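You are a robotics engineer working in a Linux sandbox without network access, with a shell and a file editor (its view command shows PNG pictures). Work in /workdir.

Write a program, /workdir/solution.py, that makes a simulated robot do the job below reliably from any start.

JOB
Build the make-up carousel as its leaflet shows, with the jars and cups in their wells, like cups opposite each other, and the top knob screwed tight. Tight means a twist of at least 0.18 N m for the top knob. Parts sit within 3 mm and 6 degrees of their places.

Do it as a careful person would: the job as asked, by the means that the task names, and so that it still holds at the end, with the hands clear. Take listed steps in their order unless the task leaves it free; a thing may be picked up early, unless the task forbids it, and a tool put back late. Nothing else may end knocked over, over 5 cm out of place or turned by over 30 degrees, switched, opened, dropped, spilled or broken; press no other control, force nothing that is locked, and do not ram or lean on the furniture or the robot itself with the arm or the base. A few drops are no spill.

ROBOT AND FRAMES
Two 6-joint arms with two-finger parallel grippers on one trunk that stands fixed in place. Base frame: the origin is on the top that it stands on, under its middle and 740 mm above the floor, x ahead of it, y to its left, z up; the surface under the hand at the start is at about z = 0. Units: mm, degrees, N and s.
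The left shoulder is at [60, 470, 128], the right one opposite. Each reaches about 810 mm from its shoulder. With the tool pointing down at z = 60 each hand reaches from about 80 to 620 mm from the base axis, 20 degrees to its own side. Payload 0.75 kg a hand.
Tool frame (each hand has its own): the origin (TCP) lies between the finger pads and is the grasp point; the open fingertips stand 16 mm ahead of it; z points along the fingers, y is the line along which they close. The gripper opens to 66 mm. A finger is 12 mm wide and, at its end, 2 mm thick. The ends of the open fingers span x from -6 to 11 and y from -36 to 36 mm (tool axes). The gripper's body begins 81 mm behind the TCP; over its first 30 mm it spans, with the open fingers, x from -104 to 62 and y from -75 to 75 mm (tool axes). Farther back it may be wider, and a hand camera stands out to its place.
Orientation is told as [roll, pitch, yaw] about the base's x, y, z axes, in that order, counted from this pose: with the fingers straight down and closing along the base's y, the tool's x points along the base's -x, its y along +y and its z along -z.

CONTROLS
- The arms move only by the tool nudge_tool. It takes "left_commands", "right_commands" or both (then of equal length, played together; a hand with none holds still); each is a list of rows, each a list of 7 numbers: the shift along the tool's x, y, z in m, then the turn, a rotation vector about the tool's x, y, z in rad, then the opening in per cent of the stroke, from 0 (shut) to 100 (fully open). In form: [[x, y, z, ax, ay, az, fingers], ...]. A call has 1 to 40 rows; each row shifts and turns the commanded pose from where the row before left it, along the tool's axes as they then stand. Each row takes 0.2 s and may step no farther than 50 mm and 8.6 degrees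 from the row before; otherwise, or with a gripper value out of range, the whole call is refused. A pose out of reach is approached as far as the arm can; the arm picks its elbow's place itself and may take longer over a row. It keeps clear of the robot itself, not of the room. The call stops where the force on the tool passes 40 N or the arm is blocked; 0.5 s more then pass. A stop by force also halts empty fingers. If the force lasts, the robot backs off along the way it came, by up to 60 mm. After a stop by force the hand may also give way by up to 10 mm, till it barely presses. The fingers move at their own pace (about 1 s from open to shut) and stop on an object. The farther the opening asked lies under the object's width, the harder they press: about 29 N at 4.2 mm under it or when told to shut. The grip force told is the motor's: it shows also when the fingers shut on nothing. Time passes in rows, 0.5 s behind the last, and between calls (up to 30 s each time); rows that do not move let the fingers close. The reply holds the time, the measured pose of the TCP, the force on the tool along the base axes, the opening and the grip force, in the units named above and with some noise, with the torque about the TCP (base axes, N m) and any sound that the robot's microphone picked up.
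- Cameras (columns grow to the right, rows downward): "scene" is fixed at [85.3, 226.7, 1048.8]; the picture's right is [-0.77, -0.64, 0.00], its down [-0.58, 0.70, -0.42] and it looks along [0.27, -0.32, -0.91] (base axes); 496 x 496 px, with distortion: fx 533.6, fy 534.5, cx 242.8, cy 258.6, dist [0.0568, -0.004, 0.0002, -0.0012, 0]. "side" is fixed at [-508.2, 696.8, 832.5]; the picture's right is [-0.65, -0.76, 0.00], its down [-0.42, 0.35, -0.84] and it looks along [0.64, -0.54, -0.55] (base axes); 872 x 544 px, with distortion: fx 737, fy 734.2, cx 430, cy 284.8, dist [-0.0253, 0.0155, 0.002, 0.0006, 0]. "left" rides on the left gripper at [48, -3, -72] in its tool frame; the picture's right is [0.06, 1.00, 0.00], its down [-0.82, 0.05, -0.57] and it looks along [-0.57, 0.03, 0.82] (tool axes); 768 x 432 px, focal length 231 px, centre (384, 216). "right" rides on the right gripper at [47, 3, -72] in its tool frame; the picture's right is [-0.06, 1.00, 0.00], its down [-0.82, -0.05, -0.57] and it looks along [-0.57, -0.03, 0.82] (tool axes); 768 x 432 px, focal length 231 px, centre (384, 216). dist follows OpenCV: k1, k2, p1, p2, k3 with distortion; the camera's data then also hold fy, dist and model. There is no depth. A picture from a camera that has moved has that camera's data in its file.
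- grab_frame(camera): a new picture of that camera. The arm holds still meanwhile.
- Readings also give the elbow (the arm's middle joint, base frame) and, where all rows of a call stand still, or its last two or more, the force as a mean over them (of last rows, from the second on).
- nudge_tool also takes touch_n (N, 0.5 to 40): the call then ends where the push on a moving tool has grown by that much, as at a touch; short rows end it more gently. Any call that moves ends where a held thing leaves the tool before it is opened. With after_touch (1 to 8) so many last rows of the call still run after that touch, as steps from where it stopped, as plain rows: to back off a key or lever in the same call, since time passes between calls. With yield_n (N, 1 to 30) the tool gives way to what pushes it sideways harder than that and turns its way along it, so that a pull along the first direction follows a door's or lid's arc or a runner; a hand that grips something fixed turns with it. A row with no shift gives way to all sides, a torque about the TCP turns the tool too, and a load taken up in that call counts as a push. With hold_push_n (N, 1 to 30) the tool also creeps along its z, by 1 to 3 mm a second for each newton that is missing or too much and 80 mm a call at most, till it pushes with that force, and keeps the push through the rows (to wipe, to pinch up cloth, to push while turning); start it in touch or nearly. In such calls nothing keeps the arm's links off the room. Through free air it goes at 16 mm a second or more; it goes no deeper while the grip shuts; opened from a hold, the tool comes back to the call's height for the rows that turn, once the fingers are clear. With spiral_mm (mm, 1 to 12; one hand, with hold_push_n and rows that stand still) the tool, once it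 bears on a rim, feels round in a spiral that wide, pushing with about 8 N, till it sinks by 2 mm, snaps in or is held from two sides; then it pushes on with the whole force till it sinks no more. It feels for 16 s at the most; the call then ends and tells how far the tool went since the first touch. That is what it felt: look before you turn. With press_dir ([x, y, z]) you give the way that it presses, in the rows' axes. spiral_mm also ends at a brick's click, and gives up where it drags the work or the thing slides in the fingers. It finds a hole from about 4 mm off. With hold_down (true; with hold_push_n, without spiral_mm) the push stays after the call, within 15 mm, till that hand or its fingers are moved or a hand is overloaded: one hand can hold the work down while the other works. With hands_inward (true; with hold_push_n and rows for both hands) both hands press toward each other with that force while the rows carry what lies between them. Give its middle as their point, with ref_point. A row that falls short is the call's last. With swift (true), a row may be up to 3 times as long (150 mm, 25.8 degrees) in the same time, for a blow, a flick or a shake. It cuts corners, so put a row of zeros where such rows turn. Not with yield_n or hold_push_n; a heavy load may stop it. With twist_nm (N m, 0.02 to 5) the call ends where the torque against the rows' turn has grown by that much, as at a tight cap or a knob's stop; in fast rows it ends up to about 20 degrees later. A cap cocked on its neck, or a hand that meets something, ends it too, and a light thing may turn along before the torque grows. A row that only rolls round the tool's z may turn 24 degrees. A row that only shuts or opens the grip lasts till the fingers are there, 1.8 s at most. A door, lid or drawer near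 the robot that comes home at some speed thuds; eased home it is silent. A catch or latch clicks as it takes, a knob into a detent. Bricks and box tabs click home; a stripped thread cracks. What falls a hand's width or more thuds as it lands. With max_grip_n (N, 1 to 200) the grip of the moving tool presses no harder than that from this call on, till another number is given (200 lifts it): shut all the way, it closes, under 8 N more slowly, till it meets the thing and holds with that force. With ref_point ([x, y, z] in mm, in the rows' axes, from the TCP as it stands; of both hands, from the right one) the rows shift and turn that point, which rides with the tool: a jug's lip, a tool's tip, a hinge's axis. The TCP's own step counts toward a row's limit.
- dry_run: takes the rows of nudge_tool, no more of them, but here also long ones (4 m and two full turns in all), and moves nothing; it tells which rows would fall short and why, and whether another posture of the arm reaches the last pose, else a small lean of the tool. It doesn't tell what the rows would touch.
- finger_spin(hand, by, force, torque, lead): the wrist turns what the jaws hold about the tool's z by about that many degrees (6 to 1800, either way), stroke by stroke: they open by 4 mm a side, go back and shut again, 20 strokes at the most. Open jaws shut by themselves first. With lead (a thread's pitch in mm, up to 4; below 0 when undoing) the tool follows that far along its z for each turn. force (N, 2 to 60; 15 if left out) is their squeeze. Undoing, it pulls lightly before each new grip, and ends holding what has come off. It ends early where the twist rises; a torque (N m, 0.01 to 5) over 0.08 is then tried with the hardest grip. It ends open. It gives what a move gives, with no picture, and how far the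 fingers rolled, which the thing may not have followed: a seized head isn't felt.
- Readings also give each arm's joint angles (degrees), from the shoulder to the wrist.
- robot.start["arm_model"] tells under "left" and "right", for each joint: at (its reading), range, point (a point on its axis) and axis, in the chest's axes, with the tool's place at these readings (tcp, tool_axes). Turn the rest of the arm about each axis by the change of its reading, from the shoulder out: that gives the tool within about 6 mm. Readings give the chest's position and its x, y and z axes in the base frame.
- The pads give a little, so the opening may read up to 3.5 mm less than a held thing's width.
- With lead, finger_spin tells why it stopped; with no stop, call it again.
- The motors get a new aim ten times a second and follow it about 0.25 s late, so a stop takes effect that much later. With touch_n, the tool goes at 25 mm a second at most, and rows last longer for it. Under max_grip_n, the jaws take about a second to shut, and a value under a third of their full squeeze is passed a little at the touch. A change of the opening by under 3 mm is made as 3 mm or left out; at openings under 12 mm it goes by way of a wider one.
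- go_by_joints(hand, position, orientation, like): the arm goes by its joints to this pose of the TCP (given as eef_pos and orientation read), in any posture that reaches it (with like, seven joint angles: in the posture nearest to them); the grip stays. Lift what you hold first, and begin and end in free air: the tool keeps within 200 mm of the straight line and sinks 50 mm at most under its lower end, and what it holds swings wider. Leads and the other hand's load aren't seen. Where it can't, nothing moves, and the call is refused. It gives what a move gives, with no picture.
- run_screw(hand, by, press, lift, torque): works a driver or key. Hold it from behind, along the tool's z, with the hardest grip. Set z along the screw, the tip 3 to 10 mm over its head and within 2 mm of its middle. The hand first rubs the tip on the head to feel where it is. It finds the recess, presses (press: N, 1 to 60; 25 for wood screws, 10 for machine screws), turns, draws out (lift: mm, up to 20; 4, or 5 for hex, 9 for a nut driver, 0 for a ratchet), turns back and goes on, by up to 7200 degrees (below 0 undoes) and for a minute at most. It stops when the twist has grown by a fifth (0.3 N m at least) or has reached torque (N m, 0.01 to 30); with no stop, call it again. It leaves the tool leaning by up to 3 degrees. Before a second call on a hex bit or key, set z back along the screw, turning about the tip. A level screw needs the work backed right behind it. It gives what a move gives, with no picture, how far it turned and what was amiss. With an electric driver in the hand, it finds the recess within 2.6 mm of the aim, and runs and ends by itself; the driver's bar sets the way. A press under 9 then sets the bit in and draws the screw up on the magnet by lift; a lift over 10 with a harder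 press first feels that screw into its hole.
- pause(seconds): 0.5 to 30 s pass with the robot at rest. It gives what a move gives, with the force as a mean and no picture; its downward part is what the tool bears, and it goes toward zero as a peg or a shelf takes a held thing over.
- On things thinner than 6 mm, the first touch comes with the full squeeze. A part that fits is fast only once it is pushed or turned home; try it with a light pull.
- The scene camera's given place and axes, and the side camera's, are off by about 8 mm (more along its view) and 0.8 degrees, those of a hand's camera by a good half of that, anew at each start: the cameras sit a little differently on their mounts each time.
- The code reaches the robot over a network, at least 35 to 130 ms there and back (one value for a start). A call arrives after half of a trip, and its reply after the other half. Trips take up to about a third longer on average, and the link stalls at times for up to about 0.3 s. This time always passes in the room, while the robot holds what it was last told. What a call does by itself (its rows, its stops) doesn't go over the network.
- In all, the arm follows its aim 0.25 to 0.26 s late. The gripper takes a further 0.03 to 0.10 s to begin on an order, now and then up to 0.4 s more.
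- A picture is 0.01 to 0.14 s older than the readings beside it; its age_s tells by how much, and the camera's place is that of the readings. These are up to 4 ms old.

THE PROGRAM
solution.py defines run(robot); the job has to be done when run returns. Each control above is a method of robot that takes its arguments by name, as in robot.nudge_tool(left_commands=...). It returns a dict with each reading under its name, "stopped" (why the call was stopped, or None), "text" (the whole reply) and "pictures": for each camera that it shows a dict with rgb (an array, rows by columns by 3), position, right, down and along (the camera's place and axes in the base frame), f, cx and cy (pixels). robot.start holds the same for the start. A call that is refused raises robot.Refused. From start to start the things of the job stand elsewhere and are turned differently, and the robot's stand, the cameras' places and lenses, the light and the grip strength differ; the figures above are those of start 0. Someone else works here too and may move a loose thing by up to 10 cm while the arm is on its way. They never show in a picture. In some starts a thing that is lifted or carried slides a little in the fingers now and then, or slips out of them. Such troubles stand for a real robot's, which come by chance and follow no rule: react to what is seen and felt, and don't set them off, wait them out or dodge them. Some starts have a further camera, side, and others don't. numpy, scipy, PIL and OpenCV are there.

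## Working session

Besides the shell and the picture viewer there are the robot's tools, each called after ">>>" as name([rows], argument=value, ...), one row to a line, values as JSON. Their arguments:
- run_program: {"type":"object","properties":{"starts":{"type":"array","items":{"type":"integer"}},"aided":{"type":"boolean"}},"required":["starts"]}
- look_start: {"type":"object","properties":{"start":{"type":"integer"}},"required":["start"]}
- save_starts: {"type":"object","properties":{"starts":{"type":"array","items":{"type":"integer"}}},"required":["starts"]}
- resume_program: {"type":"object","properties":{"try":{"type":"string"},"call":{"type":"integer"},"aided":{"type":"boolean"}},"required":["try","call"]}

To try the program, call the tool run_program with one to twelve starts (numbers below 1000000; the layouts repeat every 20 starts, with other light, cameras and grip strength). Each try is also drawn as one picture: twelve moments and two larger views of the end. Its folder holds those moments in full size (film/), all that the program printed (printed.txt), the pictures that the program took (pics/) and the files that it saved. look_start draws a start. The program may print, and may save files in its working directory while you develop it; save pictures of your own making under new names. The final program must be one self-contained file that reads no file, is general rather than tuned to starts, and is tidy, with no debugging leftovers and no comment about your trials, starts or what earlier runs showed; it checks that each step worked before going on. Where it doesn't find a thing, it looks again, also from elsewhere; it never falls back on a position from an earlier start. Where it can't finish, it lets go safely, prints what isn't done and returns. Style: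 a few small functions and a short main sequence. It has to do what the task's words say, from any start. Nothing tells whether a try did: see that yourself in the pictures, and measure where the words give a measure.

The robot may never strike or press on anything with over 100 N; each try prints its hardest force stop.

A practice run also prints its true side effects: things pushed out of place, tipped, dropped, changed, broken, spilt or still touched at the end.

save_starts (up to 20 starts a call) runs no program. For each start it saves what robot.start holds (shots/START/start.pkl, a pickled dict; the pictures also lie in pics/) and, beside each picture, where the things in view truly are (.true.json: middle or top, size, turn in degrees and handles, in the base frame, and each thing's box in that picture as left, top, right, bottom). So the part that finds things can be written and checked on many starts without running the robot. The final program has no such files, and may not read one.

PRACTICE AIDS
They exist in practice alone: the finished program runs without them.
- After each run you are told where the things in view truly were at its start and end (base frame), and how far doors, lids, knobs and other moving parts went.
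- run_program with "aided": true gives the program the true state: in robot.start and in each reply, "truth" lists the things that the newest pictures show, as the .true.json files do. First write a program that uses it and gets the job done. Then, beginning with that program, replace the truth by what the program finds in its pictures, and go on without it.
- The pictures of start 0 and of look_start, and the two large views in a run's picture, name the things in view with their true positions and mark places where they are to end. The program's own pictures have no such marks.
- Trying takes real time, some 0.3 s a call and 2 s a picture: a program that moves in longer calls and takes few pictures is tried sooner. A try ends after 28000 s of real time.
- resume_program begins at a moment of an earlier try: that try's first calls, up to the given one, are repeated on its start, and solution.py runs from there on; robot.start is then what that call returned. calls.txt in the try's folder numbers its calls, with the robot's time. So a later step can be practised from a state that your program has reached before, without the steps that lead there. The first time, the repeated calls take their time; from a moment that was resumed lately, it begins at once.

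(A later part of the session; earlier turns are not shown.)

```bash
cd /workdir/dev; wc -l src/*.py; cat src/a_geom.py src/b_arm.py
```

```text
   73 src/a_geom.py
  202 src/b_arm.py
  114 src/c_view.py
  178 src/c_wparts.py
   41 src/d_cal.py
   83 src/e_plan.py
  126 src/f_find.py
  162 src/g_bench.py
  139 src/h_handle.py
  292 src/i_job.py
 1410 total
"""Builds the make-up carousel with two arms and their hand cameras. Units: mm, degrees, N."""
import contextlib
import functools
import itertools
import warnings

import cv2
import numpy as np
from scipy.ndimage import maximum_filter, maximum_filter1d, uniform_filter
from scipy.signal import fftconvolve
from scipy.spatial import KDTree
from scipy.spatial.transform import Rotation

inv, norm = np.linalg.inv, np.linalg.norm
X, Y, Z, ROLL, PITCH, YAW = np.eye(6)      # steps of a pose


class Trouble(Exception):
    """A step did not work out."""


# ---------------------------------------------------------------- poses (4 x 4 matrices)

def frame(place=(0, 0, 0), turn=(0, 0, 0), axes=None):
    """A pose at a place, turned by a rotation vector or so as to have the given axes."""
    pose = np.eye(4)
    turn = np.radians(np.array(turn, float)) if axes is None else Rotation.from_matrix(np.transpose(axes)).as_rotvec()
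    pose[:3, :3], pose[:3, 3] = cv2.Rodrigues(turn)[0], place
    return pose


def spin(angle):
    return frame(turn=(0, 0, angle))


def raised(pose, height):
    return frame((0, 0, height)) @ pose


def nudged(pose, step):
    """The pose shifted and turned about its own origin, along the base's axes."""
    return frame(pose[:3, 3] + step[:3], step[3:]) @ frame(-pose[:3, 3]) @ pose


def gap(goal, pose):
    """The step that nudges the pose onto the goal."""
    turn = Rotation.from_matrix(goal[:3, :3] @ pose[:3, :3].T).as_rotvec(degrees=True)
    return np.r_[goal[:3, 3] - pose[:3, 3], turn]


def carried(pose, points):
    return np.asarray(points, float) @ pose[:3, :3].T + pose[:3, 3]


def bearing(vector):
    return np.degrees(np.arctan2(vector[1], vector[0]))


def wrapped(angle, period=360):
    return (angle + period / 2) % period - period / 2


def tilt(pose):
    return np.degrees(np.arccos(np.clip(pose[2, 2], -1, 1)))


DOWN = frame(turn=(0, 180, 0))


def pointing(place, yaw, lean=0):
    """A tool pose: its camera looks toward the bearing yaw, and the fingers lean that way."""
    return frame(place, (0, 0, yaw)) @ frame(turn=(0, -lean, 0)) @ DOWN



# ---------------------------------------------------------------- an arm

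JOINTS = [0, 1, 3, 4, 5, 6]
STIFFNESS = np.radians([43, 265, 227, 78, 37, 10])      # N m a degree
FRICTION = np.array([.1, .15, .38, .15, .18, .16])      # degrees by which an unloaded joint trails
STRENGTH = 8        # N m; the shoulder cannot rise under more
BACKMOST = -26      # the shoulder's least angle: the elbow stays over the robot's own stand, off any wall
# What is learnt of an arm: joint offsets (6), the pose of its base (6) and that of its camera (6).
ERROR_SPREAD = np.array([1, .6, .6, 2.5, 2.5, 2.5, 4, 4, 2, .4, .4, .1, 4, 4, 8, .4, .4, .4])


class Arm:
    def __init__(self, robot, side):
        self.robot, self.side = robot, side
        start, model = robot.start, robot.start['arm_model'][side]
        chest = frame(start['chest position'], axes=start['chest axes'])
        self.zero = np.array(model['at'])[JOINTS]
        self.limits = np.array(model['range'])[JOINTS].T + [[4], [-4]]
        self.limits[1, 4] -= 9      # a wrist bent to its limit is not where it reads
        self.pivots = carried(chest, np.array(model['point'])[JOINTS])
        self.axes = np.array(model['axis'])[JOINTS] @ chest[:3, :3].T
        self.axes /= norm(self.axes, axis=1, keepdims=True)
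        self.tool = chest @ frame(model['tcp'], axes=model['tool_axes'])
        self.errors, self.bias, self.opening = np.zeros(len(ERROR_SPREAD)), np.zeros(6), 66
        self.white = np.zeros(2)        # its camera's colour cast
        self.press = 0                  # the force with which it is to bear down
        self.shunned = []               # poses at which the present step has failed
        self.read(start)
        self.hold(None)
        self.mount = inv(self.reading) @ camera_pose(start['pictures'][side])
        self.synchronise()

    def chain(self, q):
        """The tool's pose, its Jacobian (per degree) and the joints' places at these joint angles."""
        pose, axes, pivots = np.eye(4), np.zeros((6, 3)), np.zeros((6, 3))
        for j, angle in enumerate(q - self.zero):
            axes[j], pivots[j] = pose[:3, :3] @ self.axes[j], carried(pose, self.pivots[j])
            link = frame(turn=self.axes[j] * angle)
            link[:3, 3] = self.pivots[j] - link[:3, :3] @ self.pivots[j]
            pose = pose @ link
        pose = pose @ self.tool
        return pose, np.vstack([np.radians(np.cross(axes, pose[:3, 3] - pivots).T), axes.T]), pivots

    def true_pose(self, q, errors=None):
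        """Where the tool really is when the motors read q."""
        errors = self.errors if errors is None else errors
        return frame(self.pivots[0] + errors[6:9], errors[9:12]) @ frame(-self.pivots[0]) @ self.chain(q + errors[:6])[0]

    def camera(self, q, errors=None):
        errors = self.errors if errors is None else errors
        return self.true_pose(q, errors) @ self.mount @ frame(errors[12:15], errors[15:])

    def nearest(self, goal, q=None):
        """The joint angles that bring the tool nearest to the goal; its place counts before its direction."""
        if q is None:
            waist = bearing(goal[:3, 3] - self.pivots[0]) - bearing(self.pivots[4] - self.pivots[0])
            q = np.array([self.zero[0] + wrapped(waist) * self.axes[0, 2], 10, 70, 0, 90, 0])
            pose, jacobian, _ = self.chain(q)
            q[5] = gap(goal, pose)[3:] @ jacobian[3:, 5]
        weight = np.array([1, 1, 1, .4, .4, .4])
        for _ in range(15):
            error, jacobian = gap(goal, self.true_pose(q)) * weight, self.chain(q)[1] * weight[:, None]
            for _ in range(2):
                step = np.linalg.solve(jacobian.T @ jacobian + .002 * np.eye(6), jacobian.T @ error)
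                jacobian *= (q != np.where(step > 0, self.limits[1], self.limits[0]))
            if abs(step).max() < .005:
                break
            q = np.clip(q + step * min(1, 25 / abs(step).max()), *self.limits)
        return q

    def solve(self, goal, q=None):
        """The joint angles that put the tool at the goal, or None."""
        q = self.nearest(goal, q)
        return q if norm(gap(goal, self.true_pose(q))) < .3 else None

    def order(self, control, **details):
        try:
            self.read(control(**details))
        except self.robot.Refused as refusal:
            raise Trouble(f'the {self.side} arm refused: {refusal}') from None

    def read(self, reply):
        self.reply, self.width = reply, reply[self.side + '_grip_width']
        turn = Rotation.from_euler('xyz', reply[self.side + '_orientation'], degrees=True)
        self.reading = frame(reply[self.side + '_eef_pos'], turn.as_rotvec(degrees=True)) @ DOWN
        coarse = np.array(reply[self.side + '_joint angles'])[JOINTS]
        pose, jacobian, _ = self.chain(coarse)
        self.q = coarse + np.linalg.lstsq(jacobian, gap(self.reading, pose), rcond=.005)[0]

    @property
    def pose(self):
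        return self.true_pose(self.q)

    def hold(self, thing, grasp=None):
        """Notes the part in the hand, its pose in the tool's frame and where it came from.
        Stretched out under a heavy one, the shoulder is too weak to rise, so it is not asked to."""
        self.part, self.held, self.source = (thing.part, inv(self.pose) @ thing.pose, thing.pose) if thing else (None,) * 3
        self.limits[0, 1] = BACKMOST
        if thing:
            self.held[1, 3] -= carried(self.held @ grasp, PAD)[1]     # the fingers centre it
            if self.torques(self.q, self.part.weight)[1] > STRENGTH:
                self.limits[0, 1] = self.q[1]

    def torques(self, q, load):
        """What the joints bear in this posture, with this load on the tool."""
        pose, jacobian, pivots = self.chain(q)
        tcp, shoulder, elbow, wrist = pose[:3, 3], pivots[1], pivots[2], pivots[4]
        sink = np.c_[jacobian[4], -jacobian[3], np.zeros(6)] / 1000
        weights = (8, (shoulder + elbow) / 2, 1), (5.5, (elbow + wrist) / 2, 2), (6.2, .55 * wrist + .45 * tcp, 5), (load, tcp, 5)
        return sum(weight * ((at - pivots) * sink).sum(1) * (np.arange(6) <= last) for weight, at, last in weights)

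    def slack(self, q):
        """The command that holds the joints at q, and how far it may stray before they move."""
        sag = self.torques(q, (self.part.weight if self.part else 0) - self.press) / STIFFNESS
        return q - sag - self.bias, FRICTION + abs(sag) * [0, .5, 0, 0, 0, 0]

    def synchronise(self, aim=None):
        """Makes the commanded pose a known one: at the start, after a stop, and when many rows have added up."""
        self.aim = self.chain(self.slack(self.q)[0])[0] if aim is None else aim
        angles = Rotation.from_matrix((self.aim @ DOWN)[:3, :3]).as_euler('xyz', degrees=True)
        self.order(self.robot.go_by_joints, hand=self.side, position=self.aim[:3, 3].tolist(), orientation=angles.tolist(),
                   like=self.reply[self.side + '_joint angles'])

    def play(self, commands, **options):
        """Sends joint commands, one a row."""
        rows = []
        for q in commands:
            aim = self.chain(q)[0]
            step = gap(inv(self.aim) @ aim, np.eye(4))
            rows.append([*(step[:3] / 1000).tolist(), *np.radians(step[3:]).tolist(), float(min(self.opening / .66, 100))])
            self.aim = aim
        for first in range(0, len(rows), 40):
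            self.order(self.robot.nudge_tool, **{self.side + '_commands': rows[first:first + 40]}, **options)
            if self.reply['stopped']:
                reason = self.reply['stopped']
                self.synchronise()
                raise Trouble(f'the {self.side} arm was stopped: {reason}')

    def line(self, goal, pace):
        """Postures, a pace apart, that take the tool in a straight line to the goal."""
        end, origin = self.nearest(goal), self.pose[:3, 3]
        count = int(max(norm(goal[:3, 3] - origin) / pace, abs(end - self.q).max() / 8)) + 1
        postures = []
        for share in np.arange(1, count + 1) / count:
            blend = self.q + share * (end - self.q)
            way = self.true_pose(blend)
            way[:3, 3] = origin + share * (goal[:3, 3] - origin)
            postures.append(self.nearest(way, blend))
        return postures

    def follow(self, postures, dwell=3):
        """Goes through the postures, leading each joint by its friction."""
        commands = []
        for first, last in zip([self.q] + postures, postures):
            step = gap(self.chain(last)[0], self.chain(first)[0])
            count = int(max(norm(step[:3]) / 33, norm(step[3:]) / 6, abs(last - first).max() / 9)) + 1
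            for q in np.linspace(first, last, count + 1)[1:]:
                middle, band = self.slack(q)
                commands.append(middle + band * np.clip((last - first) / .1, -1, 1))
        self.play(commands + commands[-1:] * dwell + [middle])

    def move(self, goal, pace=30):
        self.follow(self.line(goal, pace))

    def arrive(self, goal):
        """Ends a free move at the goal, and learns from it how far the joints rest off their aim."""
        self.synchronise(self.aim)
        self.move(goal, 20)
        self.bias += .25 * np.clip(self.q - self.nearest(goal), -.4, .4)

    def settle(self, goal, within):
        """Goes to the goal, then shakes waist and wrist free of their friction till the load is right over its place."""
        self.move(goal, 6)
        point, free = self.held if self.part else frame(PAD), [0, 4]
        aim, trim = self.nearest(goal), 0
        for attempt in range(6):
            miss = (goal @ point - self.pose @ point)[:2, 3]
            if norm(miss) < within:
                break
            levers = [(self.true_pose(self.q + change) @ point - self.pose @ point)[:2, 3] for change in np.eye(6)[free]]
            step = np.linalg.solve(np.transpose(levers), miss)
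            trim += .35 * step * (attempt > 0)
            aim[free] = self.q[free] + step + trim
            middle, band = self.slack(aim)
            swing = np.zeros(6)
            swing[free] = band[free] * np.sign(step)
            self.play([middle + swing * size for size in (4, -3.2, 2.5, -2, 1.6, -1.3, 1, 0)])

    def grip(self, opening, force=200):
        """Sets the fingers to an opening in mm, pressing no harder than the force."""
        self.opening = opening
        self.play([self.slack(self.q)[0]] * 7, max_grip_n=force)

    def grips(self, width=None):
        """Whether the fingers are shut on a thing of that width, or on the held one."""
        width = width or self.part.span(inv(self.held))
        return max(width - 4, 1.2) < self.width < width + 2.5

    def look(self):
        return View(self, self.robot.grab_frame(camera=self.side)['pictures'][self.side])
```

```bash
cd /workdir/dev; cat src/c_view.py src/c_wparts.py
```

```text
# ---------------------------------------------------------------- pictures and outlines

TINT = 2    # marks those points of an outline where the part's tint ends, whatever the brightness does
# A finger's hull: tool x, distance out from its pad, tool z.
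FINGER = np.array([(9, 0, 16), (-2, 0, 16), (9, 3, 16), (18, 12, -32), (26, 10, -50), (27, 50, -50), (-14, 0, -90), (-14, 50, -90)])


def camera_pose(picture):
    return frame(picture['position'], axes=[picture[axis] for axis in ('right', 'down', 'along')])


class View:
    """A picture of a hand's camera, with that camera's true pose."""

    def __init__(self, arm, picture):
        self.arm, self.q, self.width, self.held = arm, arm.q, arm.width, arm.part
        self.rgb = picture['rgb'].astype(np.float32)
        self.focal, self.middle = picture['f'], np.array([picture['cx'], picture['cy']]) - .5
        self.place()

    def place(self):
        self.pose, tool = self.arm.camera(self.q), self.arm.true_pose(self.q)
        self.free = np.pad(np.ones(np.array(self.rgb.shape[:2]) - 8, np.uint8), 4)
        for side in (1, -1):
            self.cover(carried(tool, (FINGER + [0, self.width / 2, 0]) * [1, side, 1]))

    def cover(self, points):
        """Leaves out the part of the picture that these points span."""
        hull = cv2.convexHull(self.project(points).astype(np.int32))
        cv2.fillConvexPoly(self.free, hull, 0)
        cv2.polylines(self.free, [hull], True, 0, 8)

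    def project(self, points):
        local = carried(inv(self.pose), points)
        return np.clip(local[..., :2] / np.maximum(local[..., 2:], 1) * self.focal + self.middle, -9e3, 9e3)

    def sample(self, pixels, image=None, method=cv2.INTER_CUBIC):
        grid = pixels.reshape(len(pixels), -1, 2).astype(np.float32)
        values = cv2.remap(self.rgb if image is None else image, grid, None, method)
        return values.reshape(*pixels.shape[:-1], -1)

    def shows(self, pixels):
        return self.sample(pixels, self.free, cv2.INTER_NEAREST)[..., 0] > 0

    def edges(self, part, pose, reach):
        """For each point of the part's outline: how it moves with the pose, how far off an edge is, and how strong."""
        outline = part.outline(carried(inv(pose), self.pose[:3, 3]))
        if part is not self.held and tilt(pose) < 20:
            outline = outline[outline[:, 2] >= part.sunk]
        points = carried(pose, outline[:, :3])
        pixels = self.project(points)
        along = self.project(carried(pose, outline[:, :3] + .2 * outline[:, 3:6])) - pixels
        along /= norm(along, axis=1, keepdims=True) + 1e-9
        across = along[:, ::-1] * [-1, 1]
        steps = np.arange(-reach - 1, reach + 1.1, .5)
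        line = pixels[:, None] + steps[:, None] * across[:, None]
        colours = sum(self.sample(line + k * along[:, None]) for k in (-1, 0, 1)) / 3
        kind = outline[:, 6:7]
        unlike = 200 * norm(self.tint(colours) - part.tint, axis=2, keepdims=True).clip(0, .35)
        colours = np.where(kind[..., None] == TINT, unlike, colours)
        change, steps = colours[:, 2:] - colours[:, :-2], steps[2:-2]
        slope = np.where(abs(kind) == 1, np.maximum(change.mean(2) * kind, 0), np.sqrt((change ** 2).mean(2)))
        before, here, after = slope[:, :-2], slope[:, 1:-1], slope[:, 2:]
        peaks = here * (here >= before) * (here > after) * np.exp(-.5 * (steps / reach) ** 2)
        best = np.arange(len(outline)), peaks.argmax(1)
        shift = steps[best[1]] + .25 * (before - after)[best] / np.minimum((before - 2 * here + after)[best], -1e-6)
        strength = here[best] * (peaks[best] > 0) / (colours.mean((1, 2)) + 30)
        local = carried(inv(self.pose), points)
        depth = np.maximum(local[:, 2:], 1)
        pull = np.c_[across, -(across * local[:, :2] / depth).sum(1)] * self.focal / depth @ self.pose[:3, :3].T
        jacobian = np.c_[pull, np.radians(np.cross(points - pose[:3, 3], pull))]
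        return jacobian, shift, np.where(self.shows(pixels), strength, np.nan)

    def tint(self, colours):
        """Log red and log blue over green."""
        shade = np.log(colours.clip(0) + 5)
        return shade[..., ::2] - shade[..., 1:2] - self.arm.white

    def tints(self, points):
        pixels = self.project(points)
        return self.tint(self.sample(pixels)[self.shows(pixels)])


class Fit:
    """Moves a part's outline, by about the spread at most, onto the edges in the views.
    seen is the share of it that is in view, support the share of that which lies on edges,
    and evidence weighs the points that do against those that do not."""

    def __init__(self, views, part, guess, spread, reaches=(8, 5, 3, 2, 1.5), start=np.zeros(6)):
        self.view, self.part, self.pose = views[0], part, nudged(guess, start)
        prior = np.diag(1 / np.array(spread, float) ** 2)
        for reach in reaches:
            jacobian, shift, strength = map(np.concatenate, zip(*(view.edges(part, self.pose, reach) for view in views)))
            step, strayed, clear = np.zeros(6), gap(self.pose, guess), strength > .03
            for scale in np.maximum([reach, reach / 2, reach / 4, reach / 5], .35):
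                weight = clear / (1 + ((shift - jacobian @ step) / scale) ** 2) / max(1, reach / 2) ** 2
                self.information = jacobian.T @ (jacobian * weight[:, None])
                step = np.linalg.solve(self.information + prior, jacobian.T @ (weight * shift) - prior @ strayed)
            self.pose = nudged(self.pose, step)
        seen = np.isfinite(strength)
        self.seen, self.support = seen.mean(), (clear & (abs(shift - jacobian @ step) < .8)).sum() / max(seen.sum(), 1)
        self.evidence = (self.support - .5) * seen.sum()


def likeliest(fits, guess):
    return max(fits, key=lambda fit: fit.support - .01 * norm(gap(fit.pose, guess)[:3]))


def best_fit(views, part, guess, spread, ways=(3 * X, 3 * Y)):
    """The best of the fits that start at the guess and to both sides of it."""
    starts = [np.zeros(6), *ways, *np.negative(ways)]
    return likeliest([Fit(views, part, guess, spread, (6, 4, 3, 2, 1.5), start) for start in starts], guess)


# ---------------------------------------------------------------- the parts (origin: middle of the underside)

WHITE, GREY, BROWN, BRASS = (0, 0), (0, .06), (.27, -.24), (.15, -.35)
PINK, TEAL, PURPLE = (.35, .12), (-.53, .03), (.23, .44)
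LEANS = (0, -12, 12, -24, 24)
PAD = np.array([3, 0, 9])       # the point between the fingertips that meets a part's axis
CORNER = np.array([9, 0, 16])   # the fingertips' corner on the camera's side


def arc(radius, height, sign, centre=(0, 0), count=40, middle=0, half=np.pi):
    """Outline rows: point, tangent and contrast (1: brighter outside, -1: brighter inside, 0: either)."""
    angle = middle + half * ((np.arange(count) + .5) / count * 2 - 1)
    cos, sin, one = np.cos(angle), np.sin(angle), np.ones(count)
    return np.c_[centre[0] + radius * cos, centre[1] + radius * sin, height * one, -sin, cos, 0 * one, sign * one]


def segment(first, last, count, kind=0):
    first, last = np.array(first, float), np.array(last, float)
    share = (np.arange(count)[:, None] + .5) / count
    return np.c_[first + share * (last - first), np.tile((last - first) / norm(last - first), (count, 1)), np.full(count, kind)]


class Part:
    """A round part. It is taken across its width, at the height grip, with the fingers at one of the leans."""
    spins = turns = range(0, 360, 20)       # the turns that make no difference to the hand, and to the part's seat

    def __init__(self, name, count, tint, radius, height, grip, bands=(), circles=(), leans=LEANS, squeeze=200, weight=.2,
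                 sunk=0, underside=None):
        self.name, self.count, self.tint, self.underside = name, count, tint, underside or tint
        self.radius, self.height, self.width, self.grip = radius, height, 2 * radius, grip
        self.bands, self.circles = bands, list(circles)     # heights of the edges round its side; edges on its top
        self.sunk = sunk                                    # how much of it a well or a slot hides
        self.leans, self.squeeze, self.weight = leans, squeeze, weight

    def grasps(self, leans):
        """Poses of the tool in the part's frame."""
        heights = [self.grip + min(abs(lean), 24) / 12 if abs(lean) <= 90 else self.height - self.grip for lean in leans]
        return [pointing((0, 0, height), 0, lean) @ frame(-PAD) for height, lean in zip(heights, leans)]

    def span(self, grasp):
        return self.width

    def outline(self, eye):
        """The edges that show from the eye, a point in the part's own frame."""
        toward = np.arctan2(eye[1], eye[0])
        half = np.arccos(min(1, self.radius / norm(eye[:2])))
        low, high = self.bands[0], self.bands[-1]
        edges = self.circles * int(eye[2] > self.height)
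        for height in self.bands:
            if height == high < eye[2] or height == low > eye[2]:
                edges.append(arc(self.radius, height, 0, count=48))
            elif half > .5:
                edges.append(arc(self.radius, height, 0, count=16, middle=toward, half=half))
        if half > .5:
            for x, y in arc(self.radius, 0, 0, count=2, middle=toward, half=2 * half)[:, :2]:
                edges.append(segment((x, y, low), (x, y, high), int((high - low) / 3)))
        return np.vstack(edges or [arc(self.radius, high, 0)])

    def surface(self):
        return np.vstack([arc(self.radius, z, 0, count=16)[:, :3] for z in np.linspace(0, self.height, 4)])

    def patch(self, pose):
        """Points that show its colour from any side, and that tint."""
        height, tint = (self.height - 3, self.tint) if tilt(pose) < 135 else (3, self.underside)
        return carried(pose, arc(.65 * self.radius, height, 0, count=12)[:, :3]), tint

    def resting(self, turn, yaw=0):
        """Its pose when it is tipped by that turn and rests on the origin."""
        pose = spin(yaw) @ frame(turn=turn) @ frame((0, 0, -self.height / 2))
        return raised(pose, -carried(pose, self.surface())[:, 2].min())

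    def stances(self, fallen):
        """Poses in which it may rest on the origin: upright; if fallen, also askew, on its side or upside down."""
        askew = [self.resting((0, 18, 0), yaw) for yaw in range(0, 360, 90)]
        lying = [self.resting((0, 90, 0), yaw) for yaw in range(0, 360, 15) if self.height > self.radius]
        return [np.eye(4)] + (askew + lying + [self.resting((0, 180, 0))] * (self.height > 20)) * fallen


class Disc(Part):
    """A wide, white part with a stem in its middle, by which it is taken."""

    def __init__(self, name, radius, height, stem, grip, circles, weight):
        super().__init__(name, 1, WHITE, radius, height, grip, circles=circles, leans=[0], weight=weight)
        self.width = 2 * stem
        if len(circles) > 1:
            self.turns = range(0, 360, 90)

    def outline(self, eye):
        sides = arc(self.width / 2, 0, 0, count=2, middle=np.arctan2(eye[1], eye[0]))[:, :2]
        post = [segment((x, y, 26), (x, y, 140), 24) for x, y in sides if self.height > 140]
        return np.vstack(self.circles + post)

    def patch(self, pose):
        return carried(pose, arc(.65 * self.radius, 6, 0, count=12)[:, :3]), self.tint

    def stances(self, fallen):
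        tips = [(0, 0, 0)] + [(8, 0, 0), (-8, 0, 0), (0, 8, 0), (0, -8, 0)] * fallen
        return [self.resting(tip, yaw) for tip in tips for yaw in range(0, 90 if len(self.circles) > 1 else 1, 10)]

    def surface(self):
        stem = [arc(self.width / 2, z, 0, count=6)[:, :3] for z in np.linspace(self.height, 20, self.height // 8)]
        return np.vstack(stem + [arc(self.radius, z, 0, count=48)[:, :3] for z in (0, self.circles[0][0, 2])])


class Divider(Part):
    """A plate. It is taken by its faces; lying flat, by its long edges with a corner of the fingertips."""
    spins = turns = (0, 180)

    def __init__(self):
        super().__init__('divider', 4, PINK, 35.7, 40, 31, leans=(-10, 0, 10, 20), sunk=14)
        self.width = 4

    def grasps(self, leans):
        faces = [frame((10, 0, self.grip), (0, lean, 0)) @ pointing((0, 0, 0), yaw) @ frame(-PAD) for yaw in (0, 180) for lean in leans]
        edges = [spin(yaw) @ pointing((x, 0, -1), 0, lean) @ frame(-CORNER)
                 for yaw in (0, 180) for x, lean in ((-16, 35), (-16, 45), (0, 45))]
        return faces + [inv(self.resting((90, 0, 0))) @ grasp for grasp in edges if max(leans) > 90]

    def span(self, grasp):
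        return self.height if abs(grasp[2, 1]) > .7 else self.width

    def outline(self, eye):
        centre, half = np.array([0, 0, self.height / 2]), np.array([self.radius, self.width / 2, self.height / 2])
        near, facing = half * np.where(eye < centre, -1, 1), abs(eye - centre) > half + (6.3, 13, 6)
        edges = []
        for along, count in enumerate((20, 3 if facing[1] else 10, 15)):
            for signs in itertools.product((1, -1), repeat=2):
                faces = (np.insert(signs, along, 0) > 0) & facing
                if faces.any():
                    ends = [centre + near * np.insert(signs, along, end) for end in (1, -1)]
                    edges.append(segment(*ends, count, TINT * (along == 1 and faces.sum() == 1)))
        return np.vstack(edges or [segment(centre + near, centre - near, 10)])

    def patch(self, pose):
        return carried(pose, segment((-30, 0, 22), (30, 0, 22), 12)[:, :3]), self.tint

    def stances(self, fallen):
        yaws = range(0, 180, 10)
        if not fallen:
            return [raised(spin(yaw), 3) for yaw in yaws]
        return [self.resting(turn, yaw) for turn in [(0, 90, 0)] + [(roll, 0, 0) for roll in range(-60, 91, 30)] for yaw in yaws]

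    def surface(self):
        return np.array(list(itertools.product(np.linspace(-1, 1, 9) * self.radius, (-2, 2), (0, 20, 40))))


def tier(name, radius, height, rim, hub, pitch, well, well_top):
    circles = [arc(radius, rim, -1, count=160), arc(radius - 3.2, rim, 1, count=100),
               arc(hub, height, -1, count=36), arc(4.5, height, 1, count=24)]
    for centre in arc(pitch, 0, 0, count=4)[:, :2]:
        circles += [arc(well, well_top, 1, centre, 32), arc(well + 3, well_top, -1, centre, 32)]
    return Disc(name, radius, height, hub, height - 6, circles, radius / 70)


FOOT = Disc('foot', 70, 166, 4, 120, [arc(70, 11.3, -1, count=160)], 6)
LARGE = tier('large tier', 90, 62, 18.1, 13, 56, 17.1, 9.4)
SMALL = tier('small tier', 68, 42, 11.1, 11, 43, 17.4, 10.3)
RING = Part('bearing ring', 1, GREY, 24, 10, 8.5, (0, 10), [arc(5.3, 10, 0, count=16)])
SLEEVE = Part('spacer sleeve', 1, PINK, 12.5, 16, 10, (0, 16), [arc(4.5, 14.5, 0, count=16)])
COLLAR = Part('collar', 1, BRASS, 12, 9, 8.5, (0, 9), [arc(4.5, 8, 0, count=16)])
KNOB = Part('top knob', 1, BRASS, 15, 24.3, 15, (7, 20.8), [arc(12, 24.3, 0)], leans=[0])
JAR = Part('powder jar', 4, GREY, 16.4, 29, 22, (2, 20, 28.8), squeeze=20, sunk=7, underside=BROWN)
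TALL = Part('tall cup', 2, TEAL, 17, 38, 26, (1.5, 38), [arc(15, 38, 0)], squeeze=15, sunk=7)
LOW = Part('low cup', 2, PURPLE, 17, 26, 19, (1.5, 26), [arc(15, 26, 0)], squeeze=15, sunk=7)
DIVIDER = Divider()
PARTS = (LARGE, SMALL, FOOT, DIVIDER, RING, TALL, LOW, JAR, KNOB, SLEEVE, COLLAR)


class Thing:
    def __init__(self, part, pose):
        self.part, self.pose = part, pose

    def surface(self):
        return carried(self.pose, self.part.surface())

    def middle(self):
        return carried(self.pose, (0, 0, self.part.height / 2))
```

```bash
cd /workdir/dev; cat src/d_cal.py src/e_plan.py
```

```text
# ---------------------------------------------------------------- learning the arms' errors

MAT = 8     # height of the mat that the parts lie on


def upright(pose, height):
    return frame((*pose[:2, 3], height), (0, 0, bearing(pose[:, 0])))


def calibrate(arms, sightings):
    """Fits the arms' errors to sightings (fits) of tiers that stand still on the mat.
    Gives the tiers' poses and the typical miss."""
    things = {fit.part: upright(fit.pose, MAT) for fit in sightings}
    size, unsteadiness = len(ERROR_SPREAD), np.diag([.2] * 3 + [.07] * 3) ** 2
    seen = [inv(fit.view.pose) @ fit.pose @ spin(90 * round(bearing((inv(fit.pose) @ things[fit.part])[:, 0]) / 90))
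            for fit in sightings]
    prior = np.r_[np.tile(1 / ERROR_SPREAD ** 2, len(arms)), np.full(3 * len(things), 1e-4)]
    for sweep in range(6):
        normal = np.diag(prior)
        gradient = prior * np.r_[np.ravel([arm.errors for arm in arms]), np.zeros(3 * len(things))]
        for fit, relative in zip(sightings, seen):
            arm, thing = fit.view.arm, len(arms) * size + 3 * list(things).index(fit.part)
            miss, *varied = (gap(arm.camera(fit.view.q, arm.errors + change) @ relative, things[fit.part])
                             for change in .01 * np.eye(size + 1, size, -1))
            jacobian = np.zeros((6, len(prior)))
            jacobian[:, arms.index(arm) * size:][:, :size] = (varied - miss).T / .01
            jacobian[[0, 1, 5], [thing, thing + 1, thing + 2]] = -1
            weight = fit.information @ inv(np.eye(6) + unsteadiness @ fit.information)
            weight /= 1 + (sweep > 1) * (miss @ weight @ miss) / 16
            normal, gradient = normal + jacobian.T @ weight @ jacobian, gradient + jacobian.T @ weight @ miss
        step = -np.linalg.solve(normal, gradient)
        for arm, change in zip(arms, step[:len(arms) * size].reshape(-1, size)):
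            arm.errors = arm.errors + change
        for part, (east, north, turn) in zip(list(things), step[len(arms) * size:].reshape(-1, 3)):
            things[part] = nudged(things[part], np.array([east, north, 0, 0, 0, turn]))
    for fit, relative in zip(sightings, seen):
        fit.view.place()
        fit.pose = fit.view.pose @ relative
    return things, np.percentile([norm((fit.pose - things[fit.part])[:3, 3]) for fit in sightings], 70)



# ---------------------------------------------------------------- keeping clear of things

# Boxes round the hand, as x, y and z ranges; the fingers' y counts from their pads.
FINGER_BOXES = np.array([[(-8 + end / 4, 14 - end / 4), (0, np.interp(end, [-50, -20, 0, 16], [25, 17, 9, 2])), (end, start)]
                         for start, end in itertools.pairwise([16, 10, 4, -2, -9, -17, -27, -45, -81])])
BODY_BOXES = np.array([[(-37, 30), (-77, 77), (-110, -81)], [(25, 63), (-12, 12), (-95, -72)],
                       [(-116, -37), (-23, 23), (-142, -95)], [(-40, 40), (-40, 40), (-225, -110)]], float)
CRUISE = 45     # the small parts that lie about are no higher


def clearance(tool, opening, obstacles):
    """How far the hand keeps from the obstacles' points; the table counts for all but the fingertips."""
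    fingers = FINGER_BOXES + np.array([0, opening / 2, 0])[:, None]
    boxes = np.concatenate([fingers, fingers * [[1], [-1], [1]], BODY_BOXES])
    middle, half = boxes.mean(2), abs(np.diff(boxes)[..., 0]) / 2
    lowest = (carried(tool, middle)[:, 2] - half @ abs(tool[2, :3]))[middle[:, 2] < 0]
    local = carried(inv(tool), obstacles)
    local = local[(abs(local - [-25, 0, -105]) < [120, 107, 150]).all(1)]
    distance = (abs(local[:, None] - middle) - half).max(2)
    return min(distance.min(initial=30), lowest.min() - MAT + 4)


def headroom(arm, tool, obstacles):
    """How far the hand and what it holds keep from the obstacles and from the table."""
    room = min(tool[2, 3] - 16 - CRUISE, clearance(tool, arm.width if arm.part else 66, obstacles))
    if arm.part:
        pose = tool @ arm.held
        x, y, z = carried(inv(pose), obstacles).T
        distance = np.max([np.hypot(x, y) - arm.part.radius, -z, z - arm.part.height], 0)
        room = min(room, distance.min(), carried(pose, arm.part.surface())[:, 2].min() - CRUISE)
    return room


def safe_height(arm, q, obstacles):
    """The height to which the tool has to rise from this posture to travel freely."""
    pose, rooms = arm.true_pose(q), []
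    while not rooms or rooms[-1] < 20 and pose[2, 3] + 10 * len(rooms) < 330:
        q = arm.nearest(raised(pose, 10 * len(rooms)), q)
        rooms.append(headroom(arm, arm.true_pose(q), obstacles))
    return pose[2, 3] + 10 * np.argmax(np.array(rooms) > max(rooms) - 4)


def travel(arm, goal, obstacles):
    """Takes the tool to the goal: up, over whatever is in the way, and down."""
    postures = [arm.q] + arm.line(raised(goal, 10), 28)
    poses = [arm.true_pose(q) for q in postures]
    heights = maximum_filter1d([safe_height(arm, q, obstacles) for q in postures], 3)
    heights = np.minimum(np.maximum.accumulate(heights), np.maximum.accumulate(heights[::-1])[::-1])
    lifts = heights - [pose[2, 3] for pose in poses]
    way = [(0, lift) for lift in np.arange(25, lifts[0], 25)] + list(enumerate(lifts))
    arm.follow([arm.nearest(raised(poses[i], lift), postures[i]) for i, lift in way], dwell=0)
    arm.arrive(goal)


def ease(arm, tools, opening, obstacles):
    """A score for working the tool through these poses; 0 is ideal."""
    if tilt(tools[0] @ DOWN) > 62 or abs(tools[0][2, 1]) > .72:
        return -np.inf
    postures, room = [None], 12
    for tool in tools:
        room = min(room, clearance(tool, opening, obstacles))
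        postures.append(arm.solve(tool, postures[-1]) if room > 1 else None)
        if postures[-1] is None:
            return -np.inf
    q = np.array(postures[1:])
    strain = np.maximum(0, [q[:, 4].max() - 108, 30 - q[:, 4].min(), (48 - q[:, 2].min()) * .7, (q[:, 2].max() - 140) * 4,
                            abs(q[:, 3]).max() - 40, abs(q[:, 5]).max() - 150])
    failures = sum(norm(step[:3]) < 50 and norm(step[3:]) < 20 for step in (gap(tools[0], pose) for pose in arm.shunned))
    return 40 / 12 - 40 / room - strain.sum() / 2 - abs(q[0, 5]) / 200 - 30 * abs(tools[0][2, 1]) - 8 * failures


def best(options):
    """Of options that begin with their score, the best; None if none is possible."""
    return max((option for option in options if option and option[0] > -np.inf), key=lambda option: option[0], default=None)


def block(low, high, step=12):
    """Points on the top and the sides of a box."""
    axes = [np.linspace(a, b, int((b - a) / step) + 2) for a, b in zip(low, high)]
    points = np.array(list(itertools.product(*axes)))
    return points[np.isclose(points, low)[:, :2].any(1) | np.isclose(points, high).any(1)]
```

```bash
cd /workdir/dev; cat src/f_find.py src/g_bench.py
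```

```text
# ---------------------------------------------------------------- finding the parts

CELL = 3
MAT_SIZE = np.array([279, 837])
SURE = .6       # the share of an outline that has to lie on edges
TABLE = np.stack(np.meshgrid(np.arange(0., 570, CELL), np.arange(-600., 600, CELL), indexing='ij'), -1)


def plan_view(views, height):
    """The table as from straight above, at this height: in each cell the median log colour that the views show."""
    points, layers = np.dstack([TABLE, height + 0 * TABLE[..., 0]]), []
    for view in views:
        pixels, rays = view.project(points), view.pose[:3, 3] - points
        shown = view.shows(pixels) & (rays[..., 2] > .55 * norm(rays, axis=2))
        shade = np.log(view.sample(pixels, method=cv2.INTER_LINEAR) + 5) - np.insert(view.arm.white, 1, 0)
        layers.append(np.where(shown[..., None], shade, np.nan).astype(np.float32))
    with warnings.catch_warnings(action='ignore'):
        return np.nanmedian(layers, 0)


def edge_field(plan):
    """The plan's edges as complex numbers of twice their angle, near 1 in size where an edge is clear."""
    down, across = np.gradient(plan, axis=(0, 1))
    field = np.nan_to_num(((across - 1j * down) ** 2).mean(2))
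    return field / (abs(field) + .002)


def from_above(part, stance):
    """The points and directions of the part's outline, as from high above."""
    outline = part.outline(carried(inv(stance), (1, 0, 900)))
    outline = np.c_[carried(stance, outline[:, :3]), outline[:, 3:6] @ stance[:3, :3].T]
    return outline[abs(outline[:, 5]) < .7]


def matches(field, outline, least):
    """The places on the table where the outline fits the edges, each after its score."""
    cells = np.round(outline[:, :2] / CELL).astype(int)
    size = abs(cells).max()
    kernel = np.zeros((2 * size + 1, 2 * size + 1), complex)
    np.add.at(kernel, tuple((size - cells).T), np.exp(-2j * np.arctan2(outline[:, 4], outline[:, 3])))
    score = fftconvolve(field, kernel / len(cells), 'same').real
    return [(score[i, j], TABLE[i, j]) for i, j in np.argwhere((score == maximum_filter(score, 7)) & (score > least))]


def sight_tier(view, part):
    """Searches one picture, whose camera need not be known well, for a tier. Gives its fit or None."""
    field, fits = edge_field(cv2.GaussianBlur(plan_view([view], 20), (5, 5), 1.2)), []
    rim = np.vstack([arc(part.radius * size, 0, 0, count=90) for size in (.96, 1, 1.04)])
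    for _, place in sorted(matches(field, rim, .25), key=lambda match: -match[0])[:3]:
        spread = [15, 15, 15, 3, 3, 8]
        rough = [Fit([view], part, frame((*place, MAT), (0, 0, turn)), spread, (8, 6, 4, 3)) for turn in range(0, 90, 15)]
        fits.append(Fit([view], part, max(rough, key=lambda fit: fit.support).pose, spread, (4, 3, 2, 1.5)))
    return max((fit for fit in fits if fit.support > .6 and fit.seen > .6), key=lambda fit: fit.support, default=None)


def find_mat(views):
    """The mat's corners with the lowest and the highest x and y."""
    plan = plan_view(views, MAT)
    bluish = np.nan_to_num(np.sign(plan[..., 2] - plan[..., 0] + .1))
    share = uniform_filter(bluish, MAT_SIZE // CELL, mode='constant')
    middle = TABLE[np.unravel_index(share.argmax(), share.shape)]
    return middle - MAT_SIZE / 2, middle + MAT_SIZE / 2


def floor_at(mat, places):
    return MAT * ((places > mat[0]) & (places < mat[1])).all(-1)


def examine(views, part, guess):
    """Fits the part in those views of one arm that show that place best. Gives the fit, or None if it is not there."""
    patch, tint = part.patch(guess)
    views = sorted((view for view in views if view.shows(view.project(patch)).mean() > .8),
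                   key=lambda view: norm(view.pose[:3, 3] - patch[0]))
    views = [view for view in views if view.arm is views[0].arm][:4]
    if not views or norm(np.median(np.vstack([view.tints(patch) for view in views]), 0) - tint) > .22:
        return None
    spread = [4, 4, 4] + ([1, 1, 5] if tilt(guess) % 180 < 1 and not isinstance(part, Disc) else [8, 8, 8])
    if Fit(views, part, guess, spread, (5, 3, 1.5)).support < SURE / 2:
        return None
    fit = best_fit(views, part, guess, spread)
    for _ in range(2 * int(3 < tilt(fit.pose) < 177)):
        fit = best_fit(views, part, fit.pose, spread, (6 * ROLL, 6 * PITCH))
    singles = [Fit([view], part, fit.pose, [1] * 6, (2, 1.5)) for view in views]
    fit.support, fit.evidence = np.mean([single.support for single in singles]), sum(single.evidence for single in singles)
    return fit if fit.support > SURE else None


def guesses(plan_at, mat, part, fallen):
    """Poses in which the part's outline and tint suit the plans, the best first. If fallen, it may lie on other things."""
    @functools.cache
    def field_at(height):
        plan = plan_at(height)
        tints = plan[..., ::2] - plan[..., 1:2]
        return edge_field(plan) * maximum_filter(np.minimum(*(norm(tints - tint, axis=2) for tint in (part.tint, part.underside))) < .25, 5)

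    poses = []
    for stance, lift in itertools.product(part.stances(fallen), range(0, 165 if fallen else 1, 12)):
        outline = from_above(part, stance)
        field = field_at(lift + 6 * round(np.median(outline[:, 2]) / 6))
        poses += [(score, frame((*place, floor_at(mat, place) + lift)) @ stance) for score, place in matches(field, outline, .25)]
    return [pose for _, pose in sorted(poses, key=lambda entry: -entry[0])]


def locate(views, mat, fixtures, found):
    """Adds to the things found those parts that they lack: first the ones that stand on the table, then the fallen ones."""
    found, barred = list(found), KDTree(fixtures[:, :2])
    plan_at = functools.cache(lambda height: plan_view(views, floor_at(mat, TABLE) + height))

    def vacant(pose):
        point, discs = Thing(part, pose).middle(), [thing for thing in found if isinstance(thing.part, Disc)]
        return (barred.query(point[:2])[0] > 10 and all(norm(thing.middle() - point) > 20 for thing in found) and
                all(norm((disc.pose - pose)[:3, 3]) > (9 if fallen else disc.part.radius) for disc in discs))

    def missing():
        return part.count > sum(thing.part is part for thing in found)

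    for fallen, part in itertools.product((False, True), PARTS):
        poses = itertools.islice(filter(vacant, guesses(plan_at, mat, part, fallen) if missing() else []), 300)
        for fit in sorted(filter(None, (examine(views, part, pose) for pose in poses)), key=lambda fit: -fit.evidence):
            if missing() and vacant(fit.pose) and fit.evidence > 40 * fallen:
                floor = part.stances(False)[0][2, 3]
                floor += MAT * (fit.pose[2, 3] - floor > MAT / 2)
                found.append(Thing(part, fit.pose if fallen or tilt(fit.pose) > 3 else upright(fit.pose, floor)))
    return found


# ---------------------------------------------------------------- the bench

SIDES = {'left': 1, 'right': -1}
HIGH = 215      # at this height the fingers pass over the whole carousel
ROBOT = np.vstack([arc(55 if z < 60 else 35, z, 0, (min(0, 130 - z) / 3, 0), 24) for z in range(10, 500, 20)] +
                  [arc(110 if z < 20 else 90, z, 0, (60, y), 48) for z in range(10, 170, 16) for y in (470, -470)])[:, :3]


def fixtures(mat):
    """Points to keep off: the robot's own feet, the leaflet behind the mat and the box to its left."""
    (_, right), (back, left) = mat
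    leaflet = [(back + 2 + z / 2, y, z) for z in range(0, 290, 15) for y in np.arange(right + 130, left - 130, 15)]
    return np.vstack([ROBOT, leaflet, block((200, left + 22, 0), (550, left + 200, 90))])


class Bench:
    """The arms, and what they know of the table: its mat and fixtures, the loose parts and those built in."""

    def __init__(self, robot):
        self.arms = [Arm(robot, side) for side in SIDES]
        self.mat, self.fixtures, self.loose, self.built = None, ROBOT, [], []
        self.failures = 0       # of the present step

    @property
    def base(self):
        """The uppermost disc of the build."""
        return [thing for thing in self.built if isinstance(thing.part, Disc)][-1]

    def obstacles(self, but=None):
        return np.vstack([self.fixtures] + [thing.surface() for thing in self.loose + self.built if thing is not but])

    def shift(self, pose, things):
        """Notes that the base, and these things with it, have gone to this pose."""
        change = pose @ inv(self.base.pose)
        for thing in things:
            thing.pose = change @ thing.pose

    def upper(self):
        """The base and what stands on it."""
        return self.built[self.built.index(self.base):]

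    def sight_base(self, view):
        """Measures the build's place anew; tells whether the view shows enough of the base, and shows it there."""
        base, *load = self.upper()
        for thing in load:
            view.cover(thing.surface())
        fit = best_fit([view], base.part, base.pose, [4, 4, .6, .3, .3, 5], (5 * X, 5 * Y, 8 * YAW))
        view.place()
        if fit.support > .38 and fit.seen > .15:
            self.shift(upright(fit.pose, base.pose[2, 3]), self.built)
            return True
        return False

    def seek_base(self, views):
        """Measures the build's place anew when it may have been pushed or turned."""
        base = self.base
        field = edge_field(plan_view(views, base.pose[2, 3] + 12))
        steps = [np.r_[place - base.pose[:2, 3], 0, 0, 0, turn] for _, place in matches(field, arc(base.part.radius, 0, 0, count=90), .25)
                 for turn in range(-40, 41, 10)]
        fits = [fit for step in steps if norm(step[:2]) < 120 and (fit := examine(views, base.part, nudged(base.pose, step)))]
        if fits:
            self.shift(upright(max(fits, key=lambda fit: fit.support).pose, base.pose[2, 3]), self.built)

    def park(self, arm):
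        home = pointing((310, 380 * SIDES[arm.side], HIGH + 20), 0)
        if norm(gap(home, arm.pose)) > 25:
            travel(arm, home, self.obstacles())

    def reach(self, arm, tool):
        """Takes the tool to this pose, with the other arm out of the way."""
        self.park(self.arms[arm is self.arms[0]])
        travel(arm, tool, self.obstacles())

    def spots(self, part, room, but=None):
        """Places where the part stands level with this much room round its middle, and how much they have."""
        low, high = self.mat
        places = TABLE[::3, ::3].reshape(-1, 2)
        places = places[(places > [120, low[1]]).all(1) & (places < high).all(1)]
        space = KDTree(self.obstacles(but)[:, :2]).query(places)[0]
        level = abs(np.maximum(low - places, places - high).max(1)) > part.radius + 8
        places, space = places[level & (space > room)], space[level & (space > room)]
        return np.c_[places, floor_at(self.mat, places)], space


def tour(bench, arm, tools):
    """Pictures from these poses, high over the table."""
    arm.opening = 66
    bench.reach(arm, tools[0])
    views = [arm.look()]
    for tool in tools[1:]:
        arm.move(tool)
        views.append(arm.look())
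    return views


def lookouts(arm, yaw):
    places = (175, 310), (150, 110), (135, -10), (280, 110), (410, 110), (410, 340), (280, 340)
    return [pointing((x, y * SIDES[arm.side], HIGH), yaw) for x, y in places]


def all_round(arm, point):
    """Tool poses, all unlike, from which the camera sees the point."""
    tools = []
    for yaw, lean, roll, height in ((-135, 0, 10, 0), (-80, 20, -15, 0), (-25, -10, 15, 30), (25, 25, -15, 0),
                                    (80, 0, 15, 30), (135, 12, -10, 0)):
        tool = pointing((0, 0, HIGH + height), bearing(point - arm.pivots[0]) + yaw, lean) @ frame(turn=(roll, 0, 0))
        camera = tool @ arm.mount
        ray = camera[:3, :3] @ [0, -.45, 1]
        tool[:2, 3] = (point - camera[:3, 3] - ray * (point[2] - camera[2, 3]) / ray[2])[:2]
        tools.append(tool)
    return tools


def tiers_in(views):
    return [fit for view in views for part in (LARGE, SMALL) if (fit := sight_tier(view, part))]


def learn(bench, views):
    """Learns from the tiers how arms and cameras really sit, then where the mat, the leaflet and the box are."""
    sightings = tiers_in(views)
    for arm in bench.arms:
        seen = [fit.pose[:3, 3] for fit in sightings if fit.view.arm is arm]
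        if not seen:
            raise Trouble(f'the {arm.side} camera finds no tier')
        around = tour(bench, arm, all_round(arm, min(seen, key=lambda place: norm(place - arm.pivots[0]))))
        sightings += tiers_in(around)
        views += around
    tiers, _ = calibrate(bench.arms, sightings)
    for view in views:
        view.place()
    fits = [best_fit([view], part, pose, [8, 8, 2, .7, .7, 2], (6 * X, 6 * Y, 12 * Y)) for view in views for part, pose in tiers.items()]
    sightings = [fit for fit in fits if fit.support > .6 and fit.seen > .45]
    if any(sum(fit.view.arm is arm for fit in sightings) < 4 for arm in bench.arms) or calibrate(bench.arms, sightings)[1] > 1.5:
        raise Trouble('the pictures of the tiers do not agree')
    for arm in bench.arms:
        arm.white += np.median(np.vstack([fit.view.tints(fit.part.patch(fit.pose)[0])
                                          for fit in sightings if fit.view.arm is arm]), 0)
    for view in views:
        view.place()
    bench.mat = find_mat(views)
    bench.fixtures = fixtures(bench.mat)


def complete(things):
    return len(things) == sum(part.count for part in PARTS)


def survey(bench, yaws):
    """Finds where all parts are; while some are missing, it looks again with the cameras turned."""
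    found = bench.built
    for yaw in yaws:
        views = [view for arm in bench.arms for view in tour(bench, arm, lookouts(arm, yaw))]
        if bench.mat is None:
            learn(bench, views)
        if bench.built:
            bench.seek_base(views)
        found = locate(views, bench.mat, bench.fixtures, found)
        bench.loose = found[len(bench.built):]
        if complete(found):
            break
```

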